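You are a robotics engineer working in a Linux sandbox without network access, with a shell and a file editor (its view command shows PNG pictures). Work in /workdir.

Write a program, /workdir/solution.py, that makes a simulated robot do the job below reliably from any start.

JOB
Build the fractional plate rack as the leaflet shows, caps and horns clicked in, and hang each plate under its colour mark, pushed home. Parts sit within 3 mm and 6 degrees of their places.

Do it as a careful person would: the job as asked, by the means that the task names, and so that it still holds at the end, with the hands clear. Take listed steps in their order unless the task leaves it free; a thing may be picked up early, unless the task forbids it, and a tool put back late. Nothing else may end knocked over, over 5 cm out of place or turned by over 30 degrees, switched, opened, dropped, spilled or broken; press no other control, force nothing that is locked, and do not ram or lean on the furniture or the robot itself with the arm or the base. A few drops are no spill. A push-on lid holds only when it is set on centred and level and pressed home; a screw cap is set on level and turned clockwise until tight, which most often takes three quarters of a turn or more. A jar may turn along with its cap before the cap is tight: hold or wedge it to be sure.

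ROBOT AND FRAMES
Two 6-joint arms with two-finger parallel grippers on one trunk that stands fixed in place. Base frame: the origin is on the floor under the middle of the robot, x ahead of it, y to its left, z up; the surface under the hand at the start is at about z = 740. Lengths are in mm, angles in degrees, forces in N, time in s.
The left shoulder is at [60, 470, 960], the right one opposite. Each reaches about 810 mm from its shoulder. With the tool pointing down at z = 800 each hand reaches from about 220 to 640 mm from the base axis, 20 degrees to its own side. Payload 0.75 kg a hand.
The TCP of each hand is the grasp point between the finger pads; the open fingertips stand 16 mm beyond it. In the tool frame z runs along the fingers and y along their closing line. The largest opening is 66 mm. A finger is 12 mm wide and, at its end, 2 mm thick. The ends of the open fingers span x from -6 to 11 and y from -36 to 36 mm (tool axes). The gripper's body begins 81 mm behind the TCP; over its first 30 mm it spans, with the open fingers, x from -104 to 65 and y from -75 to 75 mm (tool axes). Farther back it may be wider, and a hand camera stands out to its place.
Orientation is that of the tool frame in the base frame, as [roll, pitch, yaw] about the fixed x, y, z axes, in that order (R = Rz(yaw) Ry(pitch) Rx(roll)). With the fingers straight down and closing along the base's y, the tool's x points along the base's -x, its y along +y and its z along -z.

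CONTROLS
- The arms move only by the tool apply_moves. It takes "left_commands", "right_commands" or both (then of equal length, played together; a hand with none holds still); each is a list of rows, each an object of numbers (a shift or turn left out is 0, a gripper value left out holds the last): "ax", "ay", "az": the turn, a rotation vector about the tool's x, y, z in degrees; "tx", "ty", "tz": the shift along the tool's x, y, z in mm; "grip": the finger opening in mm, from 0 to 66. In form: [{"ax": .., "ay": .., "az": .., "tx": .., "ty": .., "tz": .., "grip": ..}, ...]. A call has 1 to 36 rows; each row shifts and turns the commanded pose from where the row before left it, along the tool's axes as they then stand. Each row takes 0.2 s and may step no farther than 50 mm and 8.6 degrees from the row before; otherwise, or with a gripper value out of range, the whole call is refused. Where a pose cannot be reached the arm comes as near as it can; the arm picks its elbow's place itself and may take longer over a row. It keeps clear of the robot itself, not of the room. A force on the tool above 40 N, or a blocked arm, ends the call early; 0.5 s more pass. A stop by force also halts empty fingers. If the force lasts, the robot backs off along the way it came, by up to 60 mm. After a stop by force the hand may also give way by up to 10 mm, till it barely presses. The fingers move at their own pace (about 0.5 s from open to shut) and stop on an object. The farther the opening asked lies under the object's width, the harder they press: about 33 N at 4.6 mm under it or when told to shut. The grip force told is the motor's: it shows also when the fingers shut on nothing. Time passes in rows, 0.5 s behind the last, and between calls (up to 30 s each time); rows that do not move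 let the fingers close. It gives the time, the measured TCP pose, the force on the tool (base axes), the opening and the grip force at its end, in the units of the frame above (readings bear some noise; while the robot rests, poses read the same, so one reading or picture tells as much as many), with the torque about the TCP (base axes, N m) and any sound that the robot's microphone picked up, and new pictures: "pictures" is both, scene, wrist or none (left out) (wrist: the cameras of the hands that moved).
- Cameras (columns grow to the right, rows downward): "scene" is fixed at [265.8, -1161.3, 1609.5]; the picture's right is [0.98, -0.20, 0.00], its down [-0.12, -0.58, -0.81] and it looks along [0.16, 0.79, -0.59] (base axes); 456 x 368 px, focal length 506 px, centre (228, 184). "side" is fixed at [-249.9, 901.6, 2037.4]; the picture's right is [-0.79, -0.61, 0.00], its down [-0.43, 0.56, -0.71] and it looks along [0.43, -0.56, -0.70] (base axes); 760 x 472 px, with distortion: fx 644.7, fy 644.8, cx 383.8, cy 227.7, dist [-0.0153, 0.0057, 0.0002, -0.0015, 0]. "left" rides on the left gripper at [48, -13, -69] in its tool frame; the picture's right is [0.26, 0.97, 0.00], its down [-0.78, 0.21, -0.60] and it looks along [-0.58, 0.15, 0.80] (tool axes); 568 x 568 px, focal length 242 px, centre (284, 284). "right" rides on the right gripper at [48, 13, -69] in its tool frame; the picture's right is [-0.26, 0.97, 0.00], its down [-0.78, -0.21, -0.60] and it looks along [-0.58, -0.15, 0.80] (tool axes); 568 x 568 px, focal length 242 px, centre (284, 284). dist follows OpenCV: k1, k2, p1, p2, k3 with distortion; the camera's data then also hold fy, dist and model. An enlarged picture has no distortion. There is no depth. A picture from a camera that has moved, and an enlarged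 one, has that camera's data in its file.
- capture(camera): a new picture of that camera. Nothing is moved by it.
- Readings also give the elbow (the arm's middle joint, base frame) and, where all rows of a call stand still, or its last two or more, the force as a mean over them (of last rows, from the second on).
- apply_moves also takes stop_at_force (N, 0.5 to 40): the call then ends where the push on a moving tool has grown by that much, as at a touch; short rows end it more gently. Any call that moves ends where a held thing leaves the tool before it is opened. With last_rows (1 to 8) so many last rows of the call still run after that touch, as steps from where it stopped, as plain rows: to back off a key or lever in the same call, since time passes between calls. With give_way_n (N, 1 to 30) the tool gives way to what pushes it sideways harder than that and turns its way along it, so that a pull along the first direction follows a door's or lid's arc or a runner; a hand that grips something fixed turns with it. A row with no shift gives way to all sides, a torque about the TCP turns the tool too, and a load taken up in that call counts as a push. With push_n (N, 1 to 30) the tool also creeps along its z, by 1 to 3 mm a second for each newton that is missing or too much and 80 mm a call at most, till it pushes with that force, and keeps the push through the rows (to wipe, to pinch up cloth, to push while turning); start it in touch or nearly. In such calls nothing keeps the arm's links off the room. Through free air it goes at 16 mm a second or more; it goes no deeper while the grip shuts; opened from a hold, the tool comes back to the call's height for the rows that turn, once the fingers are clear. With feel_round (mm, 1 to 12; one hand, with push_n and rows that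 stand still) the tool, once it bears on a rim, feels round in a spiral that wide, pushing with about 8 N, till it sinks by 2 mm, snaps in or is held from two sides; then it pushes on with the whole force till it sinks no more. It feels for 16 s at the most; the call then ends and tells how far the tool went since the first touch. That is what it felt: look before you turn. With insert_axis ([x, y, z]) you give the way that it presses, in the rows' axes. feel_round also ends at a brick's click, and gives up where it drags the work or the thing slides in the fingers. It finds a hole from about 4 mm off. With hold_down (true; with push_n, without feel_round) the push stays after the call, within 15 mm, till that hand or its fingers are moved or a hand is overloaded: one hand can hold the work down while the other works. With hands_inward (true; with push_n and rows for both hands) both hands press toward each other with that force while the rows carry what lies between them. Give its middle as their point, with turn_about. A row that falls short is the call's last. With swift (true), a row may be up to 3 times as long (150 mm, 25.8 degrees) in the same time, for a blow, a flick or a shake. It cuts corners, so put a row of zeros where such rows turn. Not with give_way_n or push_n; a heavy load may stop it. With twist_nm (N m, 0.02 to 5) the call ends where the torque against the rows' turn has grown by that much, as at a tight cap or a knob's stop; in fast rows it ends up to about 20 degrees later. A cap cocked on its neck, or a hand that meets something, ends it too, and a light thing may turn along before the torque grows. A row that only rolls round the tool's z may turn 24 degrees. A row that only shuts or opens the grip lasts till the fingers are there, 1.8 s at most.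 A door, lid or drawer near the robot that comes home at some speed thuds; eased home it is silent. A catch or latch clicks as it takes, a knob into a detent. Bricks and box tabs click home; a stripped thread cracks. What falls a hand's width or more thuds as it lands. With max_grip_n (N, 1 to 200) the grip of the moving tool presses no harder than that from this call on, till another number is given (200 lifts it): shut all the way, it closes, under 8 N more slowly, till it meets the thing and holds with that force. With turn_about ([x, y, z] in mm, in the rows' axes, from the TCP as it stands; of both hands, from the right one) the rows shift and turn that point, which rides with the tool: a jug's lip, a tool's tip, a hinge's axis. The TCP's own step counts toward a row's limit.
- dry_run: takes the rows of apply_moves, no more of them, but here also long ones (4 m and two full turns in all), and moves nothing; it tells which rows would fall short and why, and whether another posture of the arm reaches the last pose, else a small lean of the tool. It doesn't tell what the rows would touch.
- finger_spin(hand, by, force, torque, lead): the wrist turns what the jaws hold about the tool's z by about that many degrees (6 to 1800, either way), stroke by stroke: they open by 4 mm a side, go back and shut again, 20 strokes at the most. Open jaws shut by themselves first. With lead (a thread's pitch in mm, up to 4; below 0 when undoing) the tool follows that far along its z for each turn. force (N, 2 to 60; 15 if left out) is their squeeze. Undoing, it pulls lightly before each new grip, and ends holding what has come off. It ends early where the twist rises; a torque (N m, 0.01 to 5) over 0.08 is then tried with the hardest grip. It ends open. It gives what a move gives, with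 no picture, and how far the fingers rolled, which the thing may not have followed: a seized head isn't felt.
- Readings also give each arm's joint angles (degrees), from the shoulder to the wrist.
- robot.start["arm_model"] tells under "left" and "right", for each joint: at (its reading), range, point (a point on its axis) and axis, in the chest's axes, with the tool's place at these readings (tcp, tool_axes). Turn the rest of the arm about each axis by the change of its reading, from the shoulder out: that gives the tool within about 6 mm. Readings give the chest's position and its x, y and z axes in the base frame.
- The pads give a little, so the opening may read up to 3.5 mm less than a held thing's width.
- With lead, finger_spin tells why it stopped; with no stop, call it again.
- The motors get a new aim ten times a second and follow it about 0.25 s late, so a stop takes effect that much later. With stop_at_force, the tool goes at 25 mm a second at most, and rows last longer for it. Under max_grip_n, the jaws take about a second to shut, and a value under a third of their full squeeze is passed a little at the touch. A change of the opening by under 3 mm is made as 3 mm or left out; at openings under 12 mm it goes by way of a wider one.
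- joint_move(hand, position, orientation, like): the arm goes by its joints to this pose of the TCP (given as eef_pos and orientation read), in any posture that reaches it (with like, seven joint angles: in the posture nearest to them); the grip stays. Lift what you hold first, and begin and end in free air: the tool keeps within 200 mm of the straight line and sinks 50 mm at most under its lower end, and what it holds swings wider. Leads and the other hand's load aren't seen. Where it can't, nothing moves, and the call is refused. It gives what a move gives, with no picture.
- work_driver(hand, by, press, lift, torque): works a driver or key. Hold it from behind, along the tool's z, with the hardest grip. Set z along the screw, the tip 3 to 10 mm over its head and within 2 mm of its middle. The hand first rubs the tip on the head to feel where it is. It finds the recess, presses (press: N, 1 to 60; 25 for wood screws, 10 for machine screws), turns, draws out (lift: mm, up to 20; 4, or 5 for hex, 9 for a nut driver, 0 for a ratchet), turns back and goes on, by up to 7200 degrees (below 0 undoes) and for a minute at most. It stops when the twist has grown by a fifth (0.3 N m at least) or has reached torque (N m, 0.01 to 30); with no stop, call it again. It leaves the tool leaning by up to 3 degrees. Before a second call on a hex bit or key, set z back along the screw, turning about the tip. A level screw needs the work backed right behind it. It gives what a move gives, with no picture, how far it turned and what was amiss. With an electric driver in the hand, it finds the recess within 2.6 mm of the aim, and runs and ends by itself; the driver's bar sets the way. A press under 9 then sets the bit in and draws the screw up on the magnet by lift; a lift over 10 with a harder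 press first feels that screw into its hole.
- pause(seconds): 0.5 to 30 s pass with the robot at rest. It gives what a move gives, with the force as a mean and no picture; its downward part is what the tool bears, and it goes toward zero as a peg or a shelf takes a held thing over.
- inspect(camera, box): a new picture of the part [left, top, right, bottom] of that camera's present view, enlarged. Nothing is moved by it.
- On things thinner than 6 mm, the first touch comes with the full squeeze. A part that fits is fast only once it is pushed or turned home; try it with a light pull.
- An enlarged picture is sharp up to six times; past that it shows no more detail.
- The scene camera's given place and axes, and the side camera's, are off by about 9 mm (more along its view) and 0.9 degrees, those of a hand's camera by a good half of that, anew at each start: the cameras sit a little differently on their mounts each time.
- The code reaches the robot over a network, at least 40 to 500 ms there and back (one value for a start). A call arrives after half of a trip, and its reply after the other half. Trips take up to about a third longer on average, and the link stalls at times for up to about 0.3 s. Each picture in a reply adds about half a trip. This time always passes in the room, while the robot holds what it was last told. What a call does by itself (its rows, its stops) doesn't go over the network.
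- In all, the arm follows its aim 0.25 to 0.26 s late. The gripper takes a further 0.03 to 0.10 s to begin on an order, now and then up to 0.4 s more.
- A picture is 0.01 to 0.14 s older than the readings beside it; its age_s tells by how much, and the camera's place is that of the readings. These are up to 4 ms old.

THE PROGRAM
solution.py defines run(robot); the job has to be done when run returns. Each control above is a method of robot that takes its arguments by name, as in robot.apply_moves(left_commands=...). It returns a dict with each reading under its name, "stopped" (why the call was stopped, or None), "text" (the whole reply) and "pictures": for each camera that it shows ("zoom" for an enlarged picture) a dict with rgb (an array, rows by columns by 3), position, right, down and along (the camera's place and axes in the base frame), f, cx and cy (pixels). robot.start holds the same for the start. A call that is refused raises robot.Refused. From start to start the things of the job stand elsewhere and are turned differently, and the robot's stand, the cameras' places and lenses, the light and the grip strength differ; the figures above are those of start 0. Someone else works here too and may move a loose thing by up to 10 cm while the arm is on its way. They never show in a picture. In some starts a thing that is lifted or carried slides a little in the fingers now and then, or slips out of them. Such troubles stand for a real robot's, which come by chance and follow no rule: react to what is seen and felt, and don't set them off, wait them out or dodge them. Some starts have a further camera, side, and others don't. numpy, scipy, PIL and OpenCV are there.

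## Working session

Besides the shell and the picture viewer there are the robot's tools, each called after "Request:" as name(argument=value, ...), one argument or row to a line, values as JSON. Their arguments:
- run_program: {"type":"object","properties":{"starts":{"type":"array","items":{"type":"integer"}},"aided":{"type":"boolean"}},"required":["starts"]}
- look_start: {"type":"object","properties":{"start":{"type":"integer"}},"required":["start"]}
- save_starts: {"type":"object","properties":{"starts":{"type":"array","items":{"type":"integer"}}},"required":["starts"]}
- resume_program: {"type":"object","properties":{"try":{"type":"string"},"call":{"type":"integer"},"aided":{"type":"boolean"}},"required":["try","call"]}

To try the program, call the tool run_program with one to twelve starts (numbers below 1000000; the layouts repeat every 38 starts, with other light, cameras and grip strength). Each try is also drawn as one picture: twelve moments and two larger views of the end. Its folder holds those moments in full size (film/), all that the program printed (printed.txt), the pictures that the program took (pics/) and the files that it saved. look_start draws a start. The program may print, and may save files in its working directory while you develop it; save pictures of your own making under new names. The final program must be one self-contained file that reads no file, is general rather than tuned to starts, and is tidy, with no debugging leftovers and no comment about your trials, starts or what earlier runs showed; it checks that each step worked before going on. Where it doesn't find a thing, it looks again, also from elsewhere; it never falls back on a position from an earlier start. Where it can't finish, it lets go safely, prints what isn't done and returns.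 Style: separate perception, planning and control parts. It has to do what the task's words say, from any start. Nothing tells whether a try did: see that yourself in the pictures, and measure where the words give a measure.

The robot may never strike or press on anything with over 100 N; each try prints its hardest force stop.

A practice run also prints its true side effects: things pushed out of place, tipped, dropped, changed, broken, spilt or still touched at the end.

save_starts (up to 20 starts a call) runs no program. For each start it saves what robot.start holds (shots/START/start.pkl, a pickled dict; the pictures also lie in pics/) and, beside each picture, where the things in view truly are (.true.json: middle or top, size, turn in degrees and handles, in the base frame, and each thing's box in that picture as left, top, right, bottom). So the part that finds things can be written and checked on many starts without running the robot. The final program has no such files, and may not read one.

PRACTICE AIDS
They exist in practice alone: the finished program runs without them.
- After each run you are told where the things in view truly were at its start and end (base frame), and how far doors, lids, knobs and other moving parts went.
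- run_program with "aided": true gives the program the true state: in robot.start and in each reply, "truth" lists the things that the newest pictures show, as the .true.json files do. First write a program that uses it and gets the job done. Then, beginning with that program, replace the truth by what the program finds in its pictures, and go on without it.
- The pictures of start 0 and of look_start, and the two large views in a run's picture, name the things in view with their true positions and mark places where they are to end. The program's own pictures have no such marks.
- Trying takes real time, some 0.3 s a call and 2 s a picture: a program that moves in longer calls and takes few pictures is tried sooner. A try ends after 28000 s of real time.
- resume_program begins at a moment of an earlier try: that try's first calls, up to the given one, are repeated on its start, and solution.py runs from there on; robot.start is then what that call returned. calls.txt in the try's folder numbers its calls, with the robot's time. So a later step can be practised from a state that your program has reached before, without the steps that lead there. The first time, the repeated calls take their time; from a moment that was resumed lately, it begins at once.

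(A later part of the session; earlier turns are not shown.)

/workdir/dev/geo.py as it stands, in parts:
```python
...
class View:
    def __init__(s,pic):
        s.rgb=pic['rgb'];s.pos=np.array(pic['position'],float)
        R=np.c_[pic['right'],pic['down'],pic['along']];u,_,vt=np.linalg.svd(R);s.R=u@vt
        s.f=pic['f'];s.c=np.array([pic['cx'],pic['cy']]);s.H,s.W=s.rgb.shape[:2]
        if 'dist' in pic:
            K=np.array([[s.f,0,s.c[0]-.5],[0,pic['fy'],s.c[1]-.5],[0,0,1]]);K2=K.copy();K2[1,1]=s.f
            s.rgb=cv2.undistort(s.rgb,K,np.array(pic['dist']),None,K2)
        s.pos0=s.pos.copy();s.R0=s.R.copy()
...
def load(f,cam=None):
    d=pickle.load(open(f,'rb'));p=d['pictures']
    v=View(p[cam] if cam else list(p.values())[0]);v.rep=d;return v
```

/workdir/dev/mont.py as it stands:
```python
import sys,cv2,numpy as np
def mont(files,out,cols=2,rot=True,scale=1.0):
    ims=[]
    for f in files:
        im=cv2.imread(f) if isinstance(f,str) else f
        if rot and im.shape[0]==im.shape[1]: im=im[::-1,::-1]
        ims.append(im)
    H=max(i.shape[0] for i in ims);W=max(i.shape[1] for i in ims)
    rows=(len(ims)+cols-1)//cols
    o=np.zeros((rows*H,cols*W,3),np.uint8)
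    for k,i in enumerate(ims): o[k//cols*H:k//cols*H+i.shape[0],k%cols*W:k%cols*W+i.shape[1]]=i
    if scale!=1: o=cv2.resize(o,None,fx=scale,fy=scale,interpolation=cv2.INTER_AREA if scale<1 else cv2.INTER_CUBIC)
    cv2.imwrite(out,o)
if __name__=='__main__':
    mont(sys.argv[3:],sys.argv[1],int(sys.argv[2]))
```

```bash
cd /workdir; mkdir -p parts; cat > parts/10_geometry.py <<'E'
"""Builds the fractional plate rack and hangs the plates on it.

Parts of this file: geometry, models of the kit and the gripper, perception, the arms' model,
control, planning, and the job itself.  Lengths are in mm, angles in radians unless named so.
"""
import cv2
import numpy as np
from scipy.spatial import ConvexHull
from scipy.spatial.transform import Rotation

DEG = np.pi / 180
EX, EY, EZ = np.eye(3)


# ======================================================================================
# Geometry: rigid poses (4 x 4 matrices) and simple solids
# ======================================================================================

def unit(v):
    v = np.asarray(v, float)
    return v / np.maximum(np.linalg.norm(v, axis=-1, keepdims=True), 1e-12)


def rot(vector):
    return cv2.Rodrigues(np.array(vector, float))[0]


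def rotvec(matrix):
    return Rotation.from_matrix(matrix[:3, :3]).as_rotvec()


def pose(position=(0, 0, 0), rotation=np.eye(3)):
    out = np.eye(4)
    out[:3, :3], out[:3, 3] = rotation, position
    return out


def inverse(p):
    return pose(-p[:3, :3].T @ p[:3, 3], p[:3, :3].T)


def apply(p, points):
    return np.asarray(points, float) @ p[:3, :3].T + p[:3, 3]


def shifted(p, shift):
    return pose(shift) @ p


def motion(twist, centre):
    """The rigid motion that turns by twist[3:] about centre and shifts by twist[:3]."""
    turn = rot(twist[3:])
    return pose(centre + twist[:3] - turn @ centre, turn)


def difference(goal, now):
    """The shift and the turn, in the outer axes, that take one pose to another."""
    return np.r_[goal[:3, 3] - now[:3, 3], rotvec(goal[:3, :3] @ now[:3, :3].T)]


def moved(p, twist):
    return motion(np.asarray(twist, float), p[:3, 3]) @ p


def spread(shift, turn_deg, axes=np.eye(3)):
    """Covariance of a pose from standard deviations along and about the given axes."""
    frame = np.kron(np.eye(2), axes)
    sigma = np.r_[np.broadcast_to(shift, 3), np.broadcast_to(turn_deg, 3) * DEG]
    return frame @ np.diag(sigma ** 2) @ frame.T


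class Hull:
    """A convex solid whose edges are rounded by `bevel`."""

    def __init__(self, corners, colour, bevel=0.0, traced=True):
        self.corners = np.array(corners, float)
        self.colour, self.bevel, self.traced = colour, bevel, traced
        hull = ConvexHull(self.corners)
        normals = hull.equations[:, :3]
        edges = sorted((*sorted(set(hull.simplices[a]) & set(hull.simplices[b])), a, b)
                       for a in range(len(normals)) for b in hull.neighbors[a]
                       if a < b and normals[a] @ normals[b] < 0.995)
        first, last, left, right = np.array(edges).T
        self.faces = np.stack([normals[left], normals[right]], axis=1)
        inset = bevel * self.faces.sum(1) / (1 + (normals[left] * normals[right]).sum(1))[:, None]
        self.start, self.span = self.corners[first] - inset, self.corners[last] - self.corners[first]
        self.planes = np.unique(hull.equations.round(4), axis=0)
        self.centre = (self.corners.min(0) + self.corners.max(0)) / 2
        self.radius = np.linalg.norm(self.corners - self.centre, axis=1).max()

    def outline(self, eye, pitch):
        """Edge points that face the eye, their tangents, and outward normals on the silhouette."""
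        facing = np.einsum('efk,ek->ef', self.faces, eye - self.start) > 0
        length = np.linalg.norm(self.span, axis=1)
        tangent = self.span / length[:, None]
        middle = unit(self.faces.sum(1))
        out = unit(np.cross(tangent, eye - self.start))
        out *= np.sign((out * middle).sum(1))[:, None] * ~facing.all(1)[:, None]
        origin = self.start + self.bevel * np.where(facing.all(1)[:, None], middle, out)
        free = np.maximum(length - 2 * self.bevel, 0)
        count = np.round(free / pitch).astype(int) * facing.any(1)
        edge = np.repeat(np.arange(len(count)), count)
        part = (np.arange(len(edge)) - np.repeat(np.cumsum(count) - count, count) + 0.5) / count[edge]
        along = self.bevel + part * free[edge]
        return origin[edge] + along[:, None] * tangent[edge], tangent[edge], out[edge]

    def entry(self, eye, rays):
        """How far along each unit ray the solid is entered; infinite for a miss."""
        slope = rays @ self.planes[:, :3].T
        room = -(self.planes[:, :3] @ eye + self.planes[:, 3] + 0.3 * self.bevel + 0.05)
        reach = room / np.where(slope == 0, 1e-12, slope)
        near = np.where(slope < 0, reach, 0).max(1)
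        far = np.where(slope >= 0, reach, np.inf).min(1)
        return np.where(near < far, near, np.inf)

    def depth(self, points):
        """How deep points lie inside the solid; negative outside."""
        return -(points @ self.planes[:, :3].T + self.planes[:, 3]).max(-1)


def block(low, high, colour, bevel=0.0, traced=True):
    return Hull([(x, y, z) for x in (low[0], high[0]) for y in (low[1], high[1])
                 for z in (low[2], high[2])], colour, bevel, traced)


class Turned:
    """A solid of revolution about a line along x, from a closed profile of (x, radius) corners.

    `cores` are the tubes (from x, to x, inner radius, outer radius) that stand for its volume.
    """

    def __init__(self, profile, cores, colour, axis=(0, 0), traced=True):
        self.profile, self.cores = np.array(profile, float), cores
        self.colour, self.traced = colour, traced
        self.axis = np.r_[0.0, axis]
        side = np.roll(self.profile, -1, axis=0) - self.profile
        self.normals = unit(np.c_[-side[:, 1], side[:, 0]])
        low, high = self.profile[:, 0].min(), self.profile[:, 0].max()
        self.centre = self.axis + [(low + high) / 2, 0, 0]
        self.radius = np.hypot((high - low) / 2, self.profile[:, 1].max())

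    def outline(self, eye, pitch):
        eye = eye - self.axis
        parts = []
        for k, (x, radius) in enumerate(self.profile):
            before, after = self.normals[k - 1], self.normals[k]
            if radius == 0:
                continue
            count = int(2 * np.pi * radius / pitch) + 6
            angle = (np.arange(count) + 0.5) * 2 * np.pi / count
            radial = np.c_[0 * angle, np.cos(angle), np.sin(angle)]
            points, tangent = x * EX + radius * radial, np.cross(EX, radial)
            faces = [n[0] * EX + n[1] * radial for n in (before, after)]
            facing = np.array([((eye - points) * face).sum(1) > 0 for face in faces])
            out = unit(np.cross(tangent, eye - points))
            out *= (np.sign((out * (faces[0] + faces[1])).sum(1)) * ~facing.all(0))[:, None]
            parts.append([a[facing.any(0)] for a in (points, tangent, out)])
            length = self.profile[(k + 1) % len(self.profile), 0] - x
            if after[1] > 0.999 and length > pitch and np.hypot(*eye[1:]) > radius:
                along = x + np.arange(pitch / 2, length, pitch)
                for sign in (-1, 1):
                    angle = np.arctan2(eye[2], eye[1]) + sign * np.arccos(radius / np.hypot(*eye[1:]))
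                    out = np.tile([0, np.cos(angle), np.sin(angle)], (len(along), 1))
                    parts.append([np.outer(along, EX) + radius * out, 0 * out + EX, out])
        points, tangent, out = (np.vstack(a) for a in zip(*parts))
        return points + self.axis, tangent, out

    def entry(self, eye, rays):
        eye = eye - self.axis
        forward = np.where(rays[:, 0] == 0, 1e-12, rays[:, 0])
        a = np.maximum((rays[:, 1:] ** 2).sum(1), 1e-12)
        closest = -(rays[:, 1:] @ eye[1:]) / a
        gap = eye[1:] @ eye[1:] - a * closest ** 2
        best = np.full(len(rays), np.inf)
        for low, high, inner, outer in self.cores:
            ends = (np.array([[low], [high]]) - eye[0]) / forward
            chord, hole = (np.sqrt(np.maximum(r ** 2 - gap, 0) / a) for r in (outer - 0.05, inner))
            near = np.maximum(ends.min(0), closest - chord)
            near = np.where(abs(near - closest) < hole, closest + hole, near)
            hit = (near < np.minimum(ends.max(0), closest + chord)) & (near > 0)
            best = np.where(hit, np.minimum(best, near), best)
        return best

    def depth(self, points):
        points = points - self.axis
        x, r = points[..., 0], np.hypot(points[..., 1], points[..., 2])
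        return np.max([np.min([x - low, high - x, outer - r, r - inner if inner else outer + 0 * r], axis=0)
                       for low, high, inner, outer in self.cores] or [0 * x - np.inf], axis=0)


class Body:
    """A rigid thing: its solids in its own frame, and that frame's pose."""

    def __init__(self, kind, solids, where):
        self.kind, self.solids, self.pose = kind, solids, where

    def at(self, where):
        return Body(self.kind, self.solids, where)

    @property
    def position(self):
        return self.pose[:3, 3]
E
cat > parts/30_perception.py <<'E'


# ======================================================================================
# Perception: fitting the models' edges to the pictures
# ======================================================================================

OPPONENT = np.array([[0.58, 0.58, 0.58], [1.2, 0.0, -1.2], [-0.7, 1.4, -0.7]], np.float32)
PEAKS = 4


def shade(rgb):
    """Colours as brightness and two stressed hues, on a scale that ignores the light's level."""
    return np.log(np.asarray(rgb, np.float32) + 20) @ OPPONENT.T


class Picture:
    """One picture; `zoom` is its enlargement."""

    def __init__(self, data, zoom=1.0):
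        self.rgb, self.f, self.zoom = np.ascontiguousarray(data['rgb']), data['f'], zoom
        self.middle = np.array([data['cx'], data['cy']])
        self.size = np.array(self.rgb.shape[1::-1])
        if 'dist' in data:
            lens = np.array([[self.f, 0, data['cx'] - 0.5], [0, self.f, data['cy'] - 0.5], [0, 0, 1]])
            self.rgb = cv2.undistort(self.rgb, lens, np.array(data['dist']))
        self.shades = cv2.GaussianBlur(shade(self.rgb), (0, 0), 0.8)

    def project(self, camera, points):
        local = apply(inverse(camera), points)
        return self.middle + self.f * local[..., :2] / np.maximum(local[..., 2:], 1e-3)

    def rays(self, camera, pixels):
        flat = (np.asarray(pixels, float) - self.middle) / self.f
        return unit(np.concatenate([flat, np.ones_like(flat[..., :1])], axis=-1)) @ camera[:3, :3].T

    def contains(self, pixels, border=3):
        return ((pixels > border) & (pixels < self.size - border)).all(-1)

    def sample(self, pixels):
        grid = (pixels - 0.5).astype(np.float32)
        return cv2.remap(self.shades, grid, None, cv2.INTER_LINEAR, borderMode=cv2.BORDER_REPLICATE)


def given_camera(data):
    axes = Rotation.from_matrix(np.c_[data['right'], data['down'], data['along']]).as_matrix()
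    return pose(data['position'], axes)


class View:
    """Pictures taken from one camera pose."""

    def __init__(self, camera, pictures):
        self.camera, self.pictures = camera, pictures


def cast(bodies, eye, rays):
    """The distance to the first solid along each ray, and that solid's colour."""
    distance = np.full(len(rays), np.inf)
    colour = np.tile(np.array(TABLE_COLOUR, float), (len(rays), 1))
    for body in bodies:
        local_eye, local_rays = apply(inverse(body.pose), eye), rays @ body.pose[:3, :3]
        for solid in body.solids:
            toward = solid.centre - local_eye
            span = toward @ toward - solid.radius ** 2
            near = np.nonzero(local_rays @ toward > (np.sqrt(span) if span > 0 else -np.inf))[0]
            if len(near):
                entry = solid.entry(local_eye, local_rays[near])
                first = entry < distance[near]
                distance[near[first]], colour[near[first]] = entry[first], solid.colour
    return distance, colour


class Edges:
    """The points of the bodies' edges that a picture should show."""

    def __init__(self, camera, picture, bodies, others=(), spacing=5.0):
        eye, parts = camera[:3, 3], [[np.zeros((0, n)) for n in (3, 3, 3, 3, 1)]]
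        axis = picture.rays(camera, picture.size / 2)
        cone = np.arccos((picture.rays(camera, [[0, 0], picture.size, picture.size * [0, 1],
                                                picture.size * [1, 0]]) @ axis).min())
        for index, body in enumerate(bodies):
            local_eye, axes = apply(inverse(body.pose), eye), body.pose[:3, :3]
            for solid in body.solids:
                toward = axes @ (solid.centre - local_eye)
                far = np.linalg.norm(toward)
                aside = np.arccos(np.clip(toward @ axis / far, -1, 1))
                if solid.traced and (far < solid.radius or aside < cone + np.arcsin(solid.radius / far)):
                    pitch = spacing * max(far - solid.radius / 2, 50) / picture.f
                    points, tangent, out = solid.outline(local_eye, pitch)
                    parts.append([apply(body.pose, points), tangent @ axes.T, out @ axes.T,
                                  0 * points + solid.colour, np.full((len(points), 1), index)])
        points, tangent, out, inner, owner = (np.vstack(a) for a in zip(*parts))
        self.total = len(points)
        pixels = picture.project(camera, points)
        keep = np.nonzero(picture.contains(pixels) & ((points - eye) @ camera[:3, 2] > 10))[0]
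        far = np.linalg.norm(points[keep] - eye, axis=1)
        beside = points[keep] + out[keep] * (1.5 * far / picture.f)[:, None]
        hit, outer = cast([*bodies, *others], eye, unit(beside - eye))
        seen = hit > far * (1 - 3 / picture.f) - 1.0
        keep, outer = keep[seen], outer[seen]
        step = unit(picture.project(camera, points[keep] + 0.05 * tangent[keep]) - pixels[keep])
        normal = np.c_[-step[:, 1], step[:, 0]]
        away = picture.project(camera, points[keep] + 0.05 * out[keep]) - pixels[keep]
        normal[(normal * away).sum(1) < 0] *= -1
        rim = out[keep].any(1)
        contrast = (shade(outer) - shade(inner[keep])) * rim[:, None]
        signed = np.linalg.norm(contrast, axis=1) > 0.55
        self.index, self.points, self.pixels, self.normal = keep, points[keep], pixels[keep], normal
        self.owner = owner[keep, 0].astype(int)
        self.contrast = unit(contrast) * signed[:, None]
        self.weight = np.where(signed, 1.0, np.where(rim, 0.6, 0.35))
        self.camera, self.picture = camera, picture

    def slopes(self, centre):
        """Pixels that each edge point moves along its normal per unit of twist about centre."""
        local = apply(inverse(self.camera), self.points)
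        across = -(self.normal * local[:, :2]).sum(1) / local[:, 2]
        gain = (np.c_[self.normal, across] * (self.picture.f / local[:, 2:])) @ self.camera[:3, :3].T
        return np.c_[gain, np.cross(self.points - centre, gain)]

    def search(self, reach):
        """The strongest fitting edges within reach along each normal: offsets and strengths."""
        if not len(self.points):
            return np.zeros((0, PEAKS)), np.zeros((0, PEAKS))
        steps = np.arange(-reach - 2, reach + 3.0)
        line = self.pixels[:, None] + steps[:, None] * self.normal[:, None]
        sideways = self.normal[:, None, ::-1] * [-1, 1]
        profile = sum(self.picture.sample(line + k * sideways) for k in (-2, -1, 0, 1, 2)) / 5
        change = (profile[:, 2:] - profile[:, :-2]) / 2
        slope = np.where(self.contrast.any(1)[:, None], np.einsum('nsc,nc->ns', change, self.contrast),
                         0.8 * np.linalg.norm(change, axis=2))
        before, here, after = slope[:, :-2], slope[:, 1:-1], slope[:, 2:]
        height = np.where((here >= before) & (here > after), np.maximum(here - 0.012, 0), 0)
        place = steps[2:-2] + 0.5 * (before - after) / np.minimum(before - 2 * here + after, -1e-6)
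        best = np.argsort(-height, axis=1)[:, :PEAKS]
        height = np.take_along_axis(height, best, axis=1)
        return np.take_along_axis(place, best, axis=1), height / (height + 0.05)

    def tolerance(self):
        """How far, in pixels, a true edge may lie off the model's."""
        far = np.linalg.norm(self.points - self.camera[:3, 3], axis=1)
        return np.hypot(0.7, 0.2 * self.picture.f / far)

    def agreement(self):
        """For each point, how well an edge lies on it, from 0 to 1."""
        slack = 1.5 * self.tolerance()[:, None]
        offset, strength = self.search(int(3 + slack.max(initial=0)))
        return (np.minimum(2 * strength, 1) * np.exp(-0.5 * (offset / slack) ** 2)).max(1)


class Fit:
    """The rigid motion of some bodies that lays their edges on those in the pictures."""

    PASSES, TRIALS, KEPT = 4, 500, 8
    WORTH = 0.12

    def __init__(self, views, bodies, centre, prior, others=lambda view: (), start=np.zeros(6), window=None):
        self.views, self.bodies, self.others = views, bodies, others
        self.centre, self.prior = np.array(centre, float), np.linalg.inv(prior)
        self.twist, self.covariance = np.array(start, float), prior
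        self.random = np.random.default_rng(0)
        window = prior if window is None else window
        for turn in range(self.PASSES):
            if not self._improve(window, turn):
                break
            window = np.linalg.inv(np.linalg.inv(0.3 * window) + np.linalg.inv(self.covariance) / 150)
        self.motion = motion(self.twist, self.centre)
        self._judge()

    def edges(self):
        bodies = [b.at(motion(self.twist, self.centre) @ b.pose) for b in self.bodies]
        return [Edges(view.camera, picture, bodies, self.others(view))
                for view in self.views for picture in view.pictures]

    def _improve(self, window, turn):
        found = []
        for edges in self.edges():
            if len(edges.points):
                slopes = edges.slopes(self.centre + self.twist[:3])
                doubt = np.percentile(np.sqrt(np.einsum('ni,ij,nj->n', slopes, window, slopes)), 75)
                found.append((2.5 * doubt + 3, edges, slopes))
        if not found:
            return False
        limit = max(45, min(reach for reach, _, _ in found))
        parts = [(slopes, *edges.search(int(min(reach, 70))), edges.weight,
                  np.hypot(edges.tolerance(), 0.06 * reach * (turn < self.PASSES - 1)))
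                 for reach, edges, slopes in found if reach <= limit]
        slopes, offset, strength, weight, slack = (np.concatenate(a) for a in zip(*parts))
        strength = strength * weight[:, None]
        if (strength[:, 0] > 0).sum() < 6:
            return False
        slopes, offset = slopes / slack[:, None], offset / slack[:, None]
        steps = np.zeros((1, 6))
        if turn < self.PASSES - 1:
            steps = np.r_[steps, self._guesses(slopes, offset, strength, window)]
        for _ in range(6):
            miss = offset - (steps @ slopes.T)[..., None]
            match = strength * np.exp(-0.25 * miss ** 2)
            pick = match.argmax(2)[..., None]
            match, miss = (np.take_along_axis(a, pick, 2)[..., 0] for a in (match, miss))
            weighted = self.WORTH * match[..., None] * slopes
            information = weighted.transpose(0, 2, 1) @ slopes + self.prior
            pull = np.einsum('hni,hn->hi', weighted, miss) - (self.twist + steps) @ self.prior
            steps = steps + np.linalg.solve(information, pull[..., None])[..., 0]
        best = self._scores(steps, slopes, offset, strength).argmax()
        self.twist = np.r_[self.twist[:3] + steps[best, :3], rotvec(rot(steps[best, 3:]) @ rot(self.twist[3:]))]
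        self.covariance = np.linalg.inv(information[best])
        return True

    def _guesses(self, slopes, offset, strength, window):
        """The best of many motions, each made to fit a few edges drawn at random."""
        odds = strength.ravel() ** 2
        drawn = self.random.choice(odds.size, (self.TRIALS, 6), p=odds / odds.sum())
        used = np.arange(6) < self.random.integers(3, 7, (self.TRIALS, 1))
        rows, goal = slopes[drawn // PEAKS] * used[..., None], offset.ravel()[drawn]
        steps = np.linalg.solve(rows.transpose(0, 2, 1) @ rows + np.linalg.inv(window),
                                np.einsum('hni,hn->hi', rows, goal)[..., None])[..., 0]
        few = slice(None, None, len(slopes) // 400 + 1)
        scores = self._scores(steps, slopes[few] / 1.5, offset[few] / 1.5, strength[few] * few.step)
        return steps[np.argsort(-scores)[:self.KEPT]]

    def _scores(self, steps, slopes, offset, strength):
        miss = (offset - (steps @ slopes.T)[..., None]).astype(np.float32)
        twists = self.twist + steps
        return (2 * self.WORTH * (strength * np.exp(-0.25 * miss ** 2)).max(2).sum(1)
                - 0.5 * np.einsum('hi,ij,hj->h', twists, self.prior, twists))

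    def _judge(self):
        """`support`: the weight of the edge points in view; `quality`: the share of it that is met."""
        edges = self.edges()
        self.support = sum(e.weight.sum() for e in edges)
        self.score = sum(e.weight @ e.agreement() for e in edges)
        self.quality = self.score / max(self.support, 1e-9)
E
cat > parts/20_models.py <<'E'
TABLE_COLOUR=(165,140,100)
E
cat > dev/mk.sh <<'E'
#!/bin/bash
cd /workdir; cat parts/[0-9]*.py > core.py
E
chmod +x dev/mk.sh; dev/mk.sh
cat > dev/ba2.py <<'E'
import sys,pickle;sys.path.insert(0,'/workdir');sys.path.insert(0,'/workdir/dev')
from core import *
from mont import mont
np.set_printoptions(precision=2,suppress=True,linewidth=200)
def rpy(o): return Rotation.from_euler('xyz',o,degrees=True).as_matrix()
def tcp_of(s,h): return pose(s[h+'_eef_pos'],rpy(s[h+'_orientation']))
def nominal_eye(h):
    d=pickle.load(open('/workdir/shots/0/start.pkl','rb'));return inverse(tcp_of(d,h))@given_camera(d['pictures'][h])
def overlay(e,gam=.7):
    im=np.ascontiguousarray((255*(e.picture.rgb[:,:,::-1]/255.)**gam).astype(np.uint8));a=e.agreement()
    for p,k in zip(e.pixels,a): cv2.circle(im,(int((p[0]-.5)*16),int((p[1]-.5)*16)),16,(0,255,0) if k>.4 else (0,0,255),-1,cv2.LINE_AA,4)
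    return im
def allpoints(cam,pic,bodies):
    # same candidate list as Edges, unfiltered
    eye=cam[:3,3];out=[np.zeros((0,3))];axis=pic.rays(cam,pic.size/2)
    cone=np.arccos((pic.rays(cam,[[0,0],pic.size,pic.size*[0,1],pic.size*[1,0]])@axis).min())
    for b in bodies:
        le=apply(inverse(b.pose),eye)
        for s in b.solids:
            t=b.pose[:3,:3]@(s.centre-le);far=np.linalg.norm(t);aside=np.arccos(np.clip(t@axis/far,-1,1))
            if s.traced and(far<s.radius or aside<cone+np.arcsin(s.radius/far)): out.append(apply(b.pose,s.outline(le,5*max(far-s.radius/2,50)/pic.f)[0]))
    return np.vstack(out)
def geometry_step(views,build,p,names,prior,mm,psig=2.):
    """views have .camera,.camera0,.others ; build(p,view)->bodies"""
    n=len(names);N=n+6*len(views);H=np.zeros((N,N));g=np.zeros(N);cache={}
    def get(k,d,v):
        key=(k,d,v.key)
        if key not in cache: cache[key]=build({**p,k:p[k]+d} if k else p,v)
        return cache[key]
    for vi,v in enumerate(views):
        for pic in v.pictures:
            e=Edges(v.camera,pic,get(None,0,v),v.others)
            if getattr(v,'keep',None): 
                k=v.keep(e.points)
                for a in('index','points','pixels','normal','contrast','weight'): setattr(e,a,getattr(e,a)[k])
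            if not len(e.points): continue
            far=np.linalg.norm(e.points-v.camera[:3,3],axis=1);sl=np.hypot(.7,mm*pic.f/far)
            off,st=e.search(int(min(60,3*sl.max()+2)));m=st*np.exp(-.25*(off/sl[:,None])**2);j=m.argmax(1);i=np.arange(len(j))
            w=.12*m[i,j]*e.weight/sl**2;off=off[i,j];J=np.zeros((len(i),N));S=e.slopes(v.camera[:3,3]);J[:,n+6*vi:n+6*vi+6]=-S
            for k,nm in enumerate(names):
                for d in(.002,-.002):
                    P=allpoints(v.camera,pic,get(nm,d,v))
                    if len(P)==e.total and abs(P[e.index]-e.points).max()<.05: J[:,k]=((P[e.index]-e.points)*S[:,:3]).sum(1)/d;break
            H+=J.T@(J*w[:,None]);g+=J.T@(w*off)
        s=slice(n+6*vi,n+6*vi+6);Pi=np.linalg.inv(prior);H[s,s]+=Pi;g[s]-=Pi@difference(v.camera,v.camera0)
    H[range(n),range(n)]+=1/psig**2;C=np.linalg.inv(H);dx=C@g
    for k,nm in enumerate(names): p[nm]=float(p[nm]+dx[k])
    for vi,v in enumerate(views): v.camera=moved(v.camera,dx[n+6*vi:n+6*vi+6])
    return dict(zip(names,np.sqrt(np.diag(C))[:n]))
def localise(v,bodies,prior):
    f=Fit([v],bodies,v.camera[:3,3],prior,lambda view:v.others);v.camera=inverse(f.motion)@v.camera;return f
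E
cat > dev/fing2.py <<'E'
from ba2 import *
import time
F0=dict(xf0=0.5,xn0=10.8,t=1.5,xf1=-16,xn1=24.5,y1=21,xp=24,y2=12,w0=0)
def finger(p,w,s,traced=True):
    g=type('G',(),p)
    c=[(g.xf0,0,16),(g.xn0,0,16),(g.xf0,g.t,16),(g.xn0,g.t,16),(g.xf1,0,-40),(g.xf1,g.y2,-40),(g.xp,0,-40),(g.xn1,g.y1,-40)]
    return Body('f',[Hull([(x,s*(y+w/2+g.w0),z) for x,y,z in c],(50,52,56),traced=traced)],pose())
def build(p,v): return [finger(p,v.w,s) for s in(-1,1)]
def base(w): return [Body('b',[Hull([(x,s*(y+w/2),z) for x,z in((-23,-55),(-23,-70),(31,-70),(31,-52),(25,-38),(-17,-38)) for y in(-.5,24)],(50,52,56),traced=False) for s in(-1,1)],pose())]
if __name__=='__main__':
    views=[]
    for s in range(40):
        d=pickle.load(open(f'shots/{s}/start.pkl','rb'))
        for h in('left','right'):
            v=View(nominal_eye(h),[Picture(d['pictures'][h])]);v.w=d[h+'_grip_width'];v.h=h;views.append(v)
    for v in views: v.camera0=v.camera.copy();v.key=v.w;v.others=base(v.w)
    p=dict(F0);pr=spread(3,.35)
    for it in range(3):
        t=time.time();q=[]
        for v in views: v.camera=v.camera0.copy();q.append(localise(v,build(p,v),pr).quality)
        print(time.time()-t,np.round(np.sort(q)[::8],2))
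        for mm in(.6,.4,.3,.2): sg=geometry_step([v for v,k in zip(views,q) if k>np.percentile(q,20)],build,p,[k for k in p if k!='w0'],pr,mm)
        print({k:round(x,2) for k,x in p.items()},{k:round(x,2) for k,x in sg.items()})
        D=np.array([difference(v.camera,v.camera0)*[1,1,1,57.3,57.3,57.3] for v in views]);print(D[::2].mean(0),D[1::2].mean(0),D.std(0),abs(D).max(0))
    mont([overlay(Edges(v.camera,v.pictures[0],build(p,v),v.others)) for v in views[:6]],'tmp/a.png',3)
E
time python3 dev/fing2.py
```

```text
3.1398842334747314 [0.4  0.45 0.46 0.47 0.48 0.5  0.5  0.51 0.52 0.55]
{'xf0': -1.33, 'xn0': 9.24, 't': 0.81, 'xf1': -13.72, 'xn1': 21.1, 'y1': 23.38, 'xp': 22.13, 'y2': 12.0, 'w0': 0} {'xf0': np.float64(0.36), 'xn0': np.float64(0.36), 't': np.float64(0.19), 'xf1': np.float64(0.36), 'xn1': np.float64(0.4), 'y1': np.float64(0.61), 'xp': np.float64(0.35), 'y2': np.float64(2.0)}
[ 0.99 -0.44  3.57 -0.02  0.02 -0.04] [-0.31 -0.87  1.07 -0.02 -0.02  0.01] [3.11 2.7  2.79 0.15 0.19 0.24] [9.49 6.96 9.2  0.34 0.47 0.62]
2.951237440109253 [0.43 0.59 0.6  0.62 0.63 0.64 0.66 0.67 0.7  0.72]
{'xf0': -0.4, 'xn0': 9.34, 't': -0.42, 'xf1': -12.26, 'xn1': 22.1, 'y1': 19.72, 'xp': 22.32, 'y2': 12.0, 'w0': 0} {'xf0': np.float64(0.36), 'xn0': np.float64(0.35), 't': np.float64(0.04), 'xf1': np.float64(0.35), 'xn1': np.float64(0.39), 'y1': np.float64(0.56), 'xp': np.float64(0.35), 'y2': np.float64(2.0)}
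[ 0.89  0.17  2.65  0.23  0.03 -0.02] [-0.68 -1.    0.09 -0.24  0.03  0.05] [3.19 2.88 3.68 0.33 0.22 0.23] [ 9.37  7.59 10.24  0.81  0.49  0.55]
2.9851696491241455 [0.43 0.65 0.68 0.69 0.7  0.72 0.74 0.76 0.78 0.81]
{'xf0': 0.09, 'xn0': 9.57, 't': -0.75, 'xf1': -11.54, 'xn1': 23.14, 'y1': 17.1, 'xp': 22.82, 'y2': 12.0, 'w0': 0} {'xf0': np.float64(0.36), 'xn0': np.float64(0.35), 't': np.float64(0.04), 'xf1': np.float64(0.35), 'xn1': np.float64(0.38), 'y1': np.float64(0.5), 'xp': np.float64(0.35), 'y2': np.float64(2.0)}
[ 1.04  0.57  2.71  0.44  0.02 -0.01] [-0.55 -1.47  0.16 -0.48  0.02  0.03] [3.19 2.98 4.06 0.5  0.25 0.23] [ 8.87  6.54 10.34  0.86  0.59  0.58]
real	0m13.554s
user	0m24.864s
sys	0m1.339s
```

View /workdir/tmp/a.png

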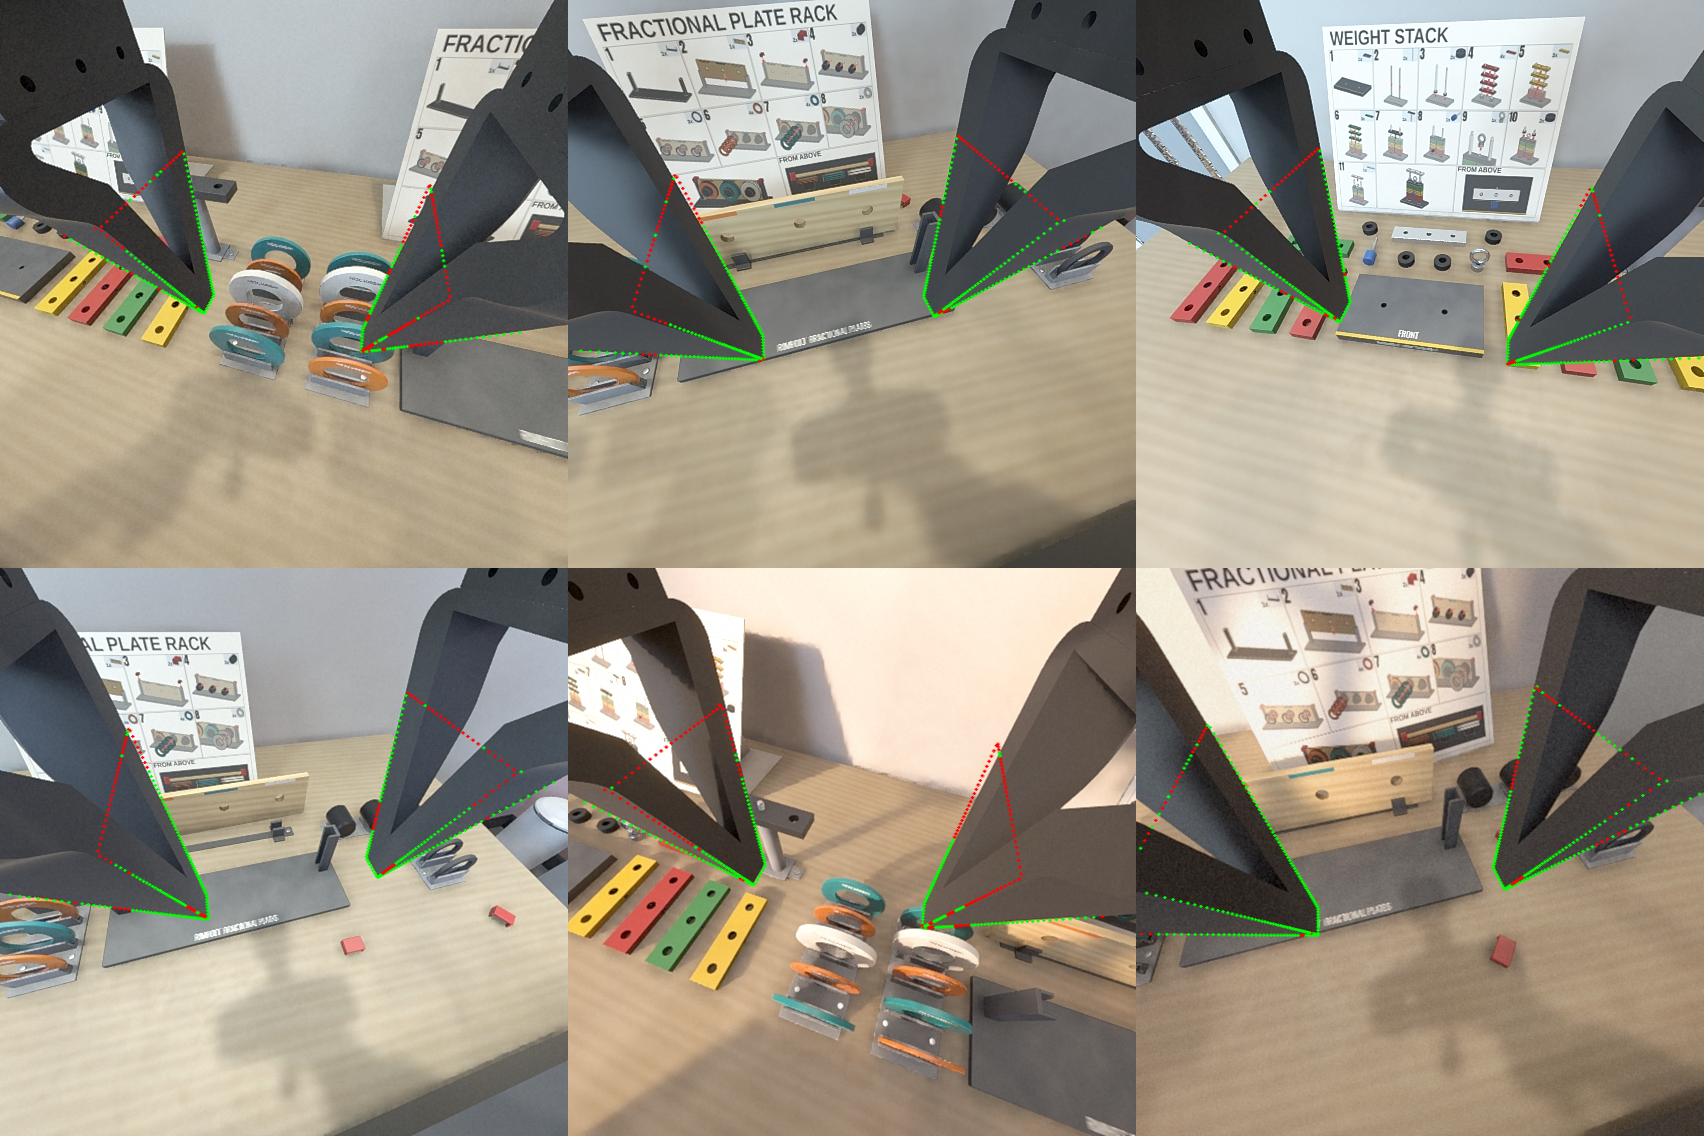

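```bash
cd /workdir; cat > dev/fing2.py <<'E'
from ba2 import *
import time
F0=dict(xa=-0.5,ya=0,xb=9.5,yb=0,yc=1.3,xd=-13,yd=0,xe=22.5,ye=0,xf=22.5,yf=21,zt=16,zn=16)
def finger(p,w,s,traced=True):
    g=type('G',(),p)
    c=[(g.xa,g.ya,g.zt),(g.xb,g.yb,g.zn),(g.xa,g.ya+g.yc,g.zt),(g.xb,g.yb+g.yc,g.zn),(g.xd,g.yd,-40),(g.xd,6,-40),(g.xe,g.ye,-40),(g.xf,g.yf,-40)]
    return Body('f',[Hull([(x,s*(y+w/2),z) for x,y,z in c],(50,52,56),traced=traced)],pose())
def build(p,v): return [finger(p,v.w,s) for s in(-1,1)]
def base(w): return [Body('b',[Hull([(x,s*(y+w/2),z) for x,z in((-23,-55),(-23,-70),(31,-70),(31,-52),(25,-35),(-15,-35)) for y in(-1,24)],(50,52,56),traced=False) for s in(-1,1)],pose())]
if __name__=='__main__':
    views=[]
    for s in range(40):
        d=pickle.load(open(f'shots/{s}/start.pkl','rb'))
        for h in('left','right'):
            v=View(nominal_eye(h),[Picture(d['pictures'][h])]);v.w=d[h+'_grip_width'];v.h=h;views.append(v)
    for v in views: v.camera0=v.camera.copy();v.key=v.w;v.others=base(v.w)
    p=dict(F0);pr=spread(3,.3)
    # start 0 right, several openings: shift the camera with each finger separately
    ex=[]
    for g in(66,44,22):
        L=lambda n:pickle.load(open(f'runs/006_start0/{n}{g}.pkl','rb'))
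        v=View(nominal_eye('right'),[Picture(L('w')['pictures']['right']),Picture(L('z')['pictures']['zoom'])]);v.w=L('w')['state']['right_grip_width'];v.camera0=v.camera.copy();v.key=v.w;v.others=base(v.w);ex.append(v)
    for it in range(4):
        t=time.time();q=[]
        for v in views+ex: v.camera=v.camera0.copy();q.append(localise(v,build(p,v),pr).quality)
        print(time.time()-t,np.round(np.sort(q)[::8],2),q[-3:])
        for mm in(.5,.3,.2,.15): sg=geometry_step([v for v,k in zip(views,q) if k>np.percentile(q,20)]+ex*1,build,p,list(p),pr,mm)
        print({k:round(x,2) for k,x in p.items()})
        D=np.array([difference(v.camera,v.camera0)*[1,1,1,57.3,57.3,57.3] for v in views+ex]);print(D[-3:],D[1]);D=D[:80];print(D[::2].mean(0),D[1::2].mean(0),D.std(0),abs(D).max(0))
    print({k:round(float(x),2) for k,x in sg.items()})
    mont([overlay(Edges(v.camera,v.pictures[1],build(p,v),v.others)) for v in ex],'tmp/a.png',3)
E
time python3 dev/fing2.py
```

```text
3.661252021789551 [0.42 0.59 0.61 0.62 0.63 0.65 0.66 0.68 0.7  0.72 0.75] [np.float64(0.743791477101541), np.float64(0.5936136367048434), np.float64(0.671052650815546)]
{'xa': 0.24, 'ya': -0.93, 'xb': 9.67, 'yb': -0.69, 'yc': 1.3, 'xd': -18.83, 'yd': 4.33, 'xe': 19.7, 'ye': 5.22, 'xf': 20.27, 'yf': 24.67, 'zt': 13.12, 'zn': 13.58}
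[[-2.3  -2.28 -0.85 -0.18  0.1  -0.01]
 [-2.98 -2.46  0.56 -0.19  0.15  0.01]
 [-4.18 -2.32  3.13 -0.01  0.2   0.22]] [-2.36 -2.12 -0.7  -0.1   0.07  0.04]
[ 1.26 -0.39  1.02 -0.01  0.   -0.02] [-0.31 -0.44 -1.19 -0.02  0.01  0.08] [3.41 2.91 3.93 0.15 0.12 0.21] [9.53 7.08 9.06 0.3  0.3  0.45]
2.6460962295532227 [0.41 0.81 0.84 0.85 0.86 0.87 0.88 0.89 0.9  0.92 0.95] [np.float64(0.9601513672956796), np.float64(0.9336956213332657), np.float64(0.9181263710723577)]
{'xa': -0.1, 'ya': -0.91, 'xb': 9.34, 'yb': -0.68, 'yc': 1.37, 'xd': -19.72, 'yd': 4.56, 'xe': 19.39, 'ye': 5.63, 'xf': 19.99, 'yf': 25.42, 'zt': 13.97, 'zn': 14.39}
[[-2.62 -2.25 -0.06 -0.17  0.12 -0.01]
 [-3.25 -2.43  1.3  -0.18  0.15  0.01]
 [-4.37 -2.37  3.81 -0.03  0.17  0.17]] [-2.67 -2.11  0.05 -0.1   0.08  0.04]
[ 0.91 -0.35  1.66 -0.01  0.01 -0.01] [-0.63 -0.28 -1.11 -0.03 -0.    0.1 ] [3.49 3.11 4.14 0.15 0.12 0.2 ] [9.87 8.4  9.4  0.31 0.32 0.44]
2.5195505619049072 [0.42 0.81 0.84 0.85 0.86 0.87 0.88 0.89 0.91 0.92 0.96] [np.float64(0.9607598005520819), np.float64(0.9352717883231486), np.float64(0.9241447425125509)]
{'xa': -0.18, 'ya': -0.91, 'xb': 9.27, 'yb': -0.7, 'yc': 1.38, 'xd': -19.87, 'yd': 4.57, 'xe': 19.33, 'ye': 5.66, 'xf': 19.96, 'yf': 25.45, 'zt': 14.16, 'zn': 14.55}
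[[-2.72 -2.25  0.14 -0.17  0.12 -0.01]
 [-3.36 -2.43  1.51 -0.18  0.16  0.01]
 [-4.5  -2.38  4.06 -0.03  0.18  0.17]] [-2.77 -2.11  0.26 -0.1   0.08  0.03]
[ 0.8  -0.36  1.94 -0.01  0.01 -0.01] [-0.66 -0.34 -1.09 -0.02 -0.    0.08] [3.46 3.08 4.33 0.15 0.12 0.21] [9.95 8.43 9.79 0.32 0.33 0.44]
2.5479371547698975 [0.42 0.81 0.84 0.85 0.86 0.87 0.88 0.9  0.91 0.92 0.96] [np.float64(0.9604915038495343), np.float64(0.9362845187827955), np.float64(0.9245435844700949)]
{'xa': -0.25, 'ya': -0.89, 'xb': 9.18, 'yb': -0.67, 'yc': 1.38, 'xd': -19.94, 'yd': 4.61, 'xe': 19.24, 'ye': 5.69, 'xf': 19.86, 'yf': 25.51, 'zt': 14.06, 'zn': 14.49}
[[-2.75 -2.24 -0.01 -0.16  0.12 -0.  ]
 [-3.37 -2.41  1.33 -0.17  0.14  0.01]
 [-4.45 -2.35  3.75 -0.02  0.16  0.17]] [-2.81 -2.1   0.12 -0.1   0.08  0.04]
[ 0.74 -0.36  1.86 -0.02  0.01 -0.01] [-0.71 -0.33 -1.16 -0.02 -0.    0.08] [3.46 3.09 4.36 0.15 0.12 0.21] [10.04  8.41  9.99  0.32  0.32  0.45]
{'xa': 0.47, 'ya': 0.23, 'xb': 0.44, 'yb': 0.25, 'yc': 0.17, 'xd': 0.64, 'yd': 0.29, 'xe': 0.4, 'ye': 0.4, 'xf': 0.42, 'yf': 0.79, 'zt': 0.68, 'zn': 0.72}
real	0m18.538s
user	0m35.449s
sys	0m0.870s
```

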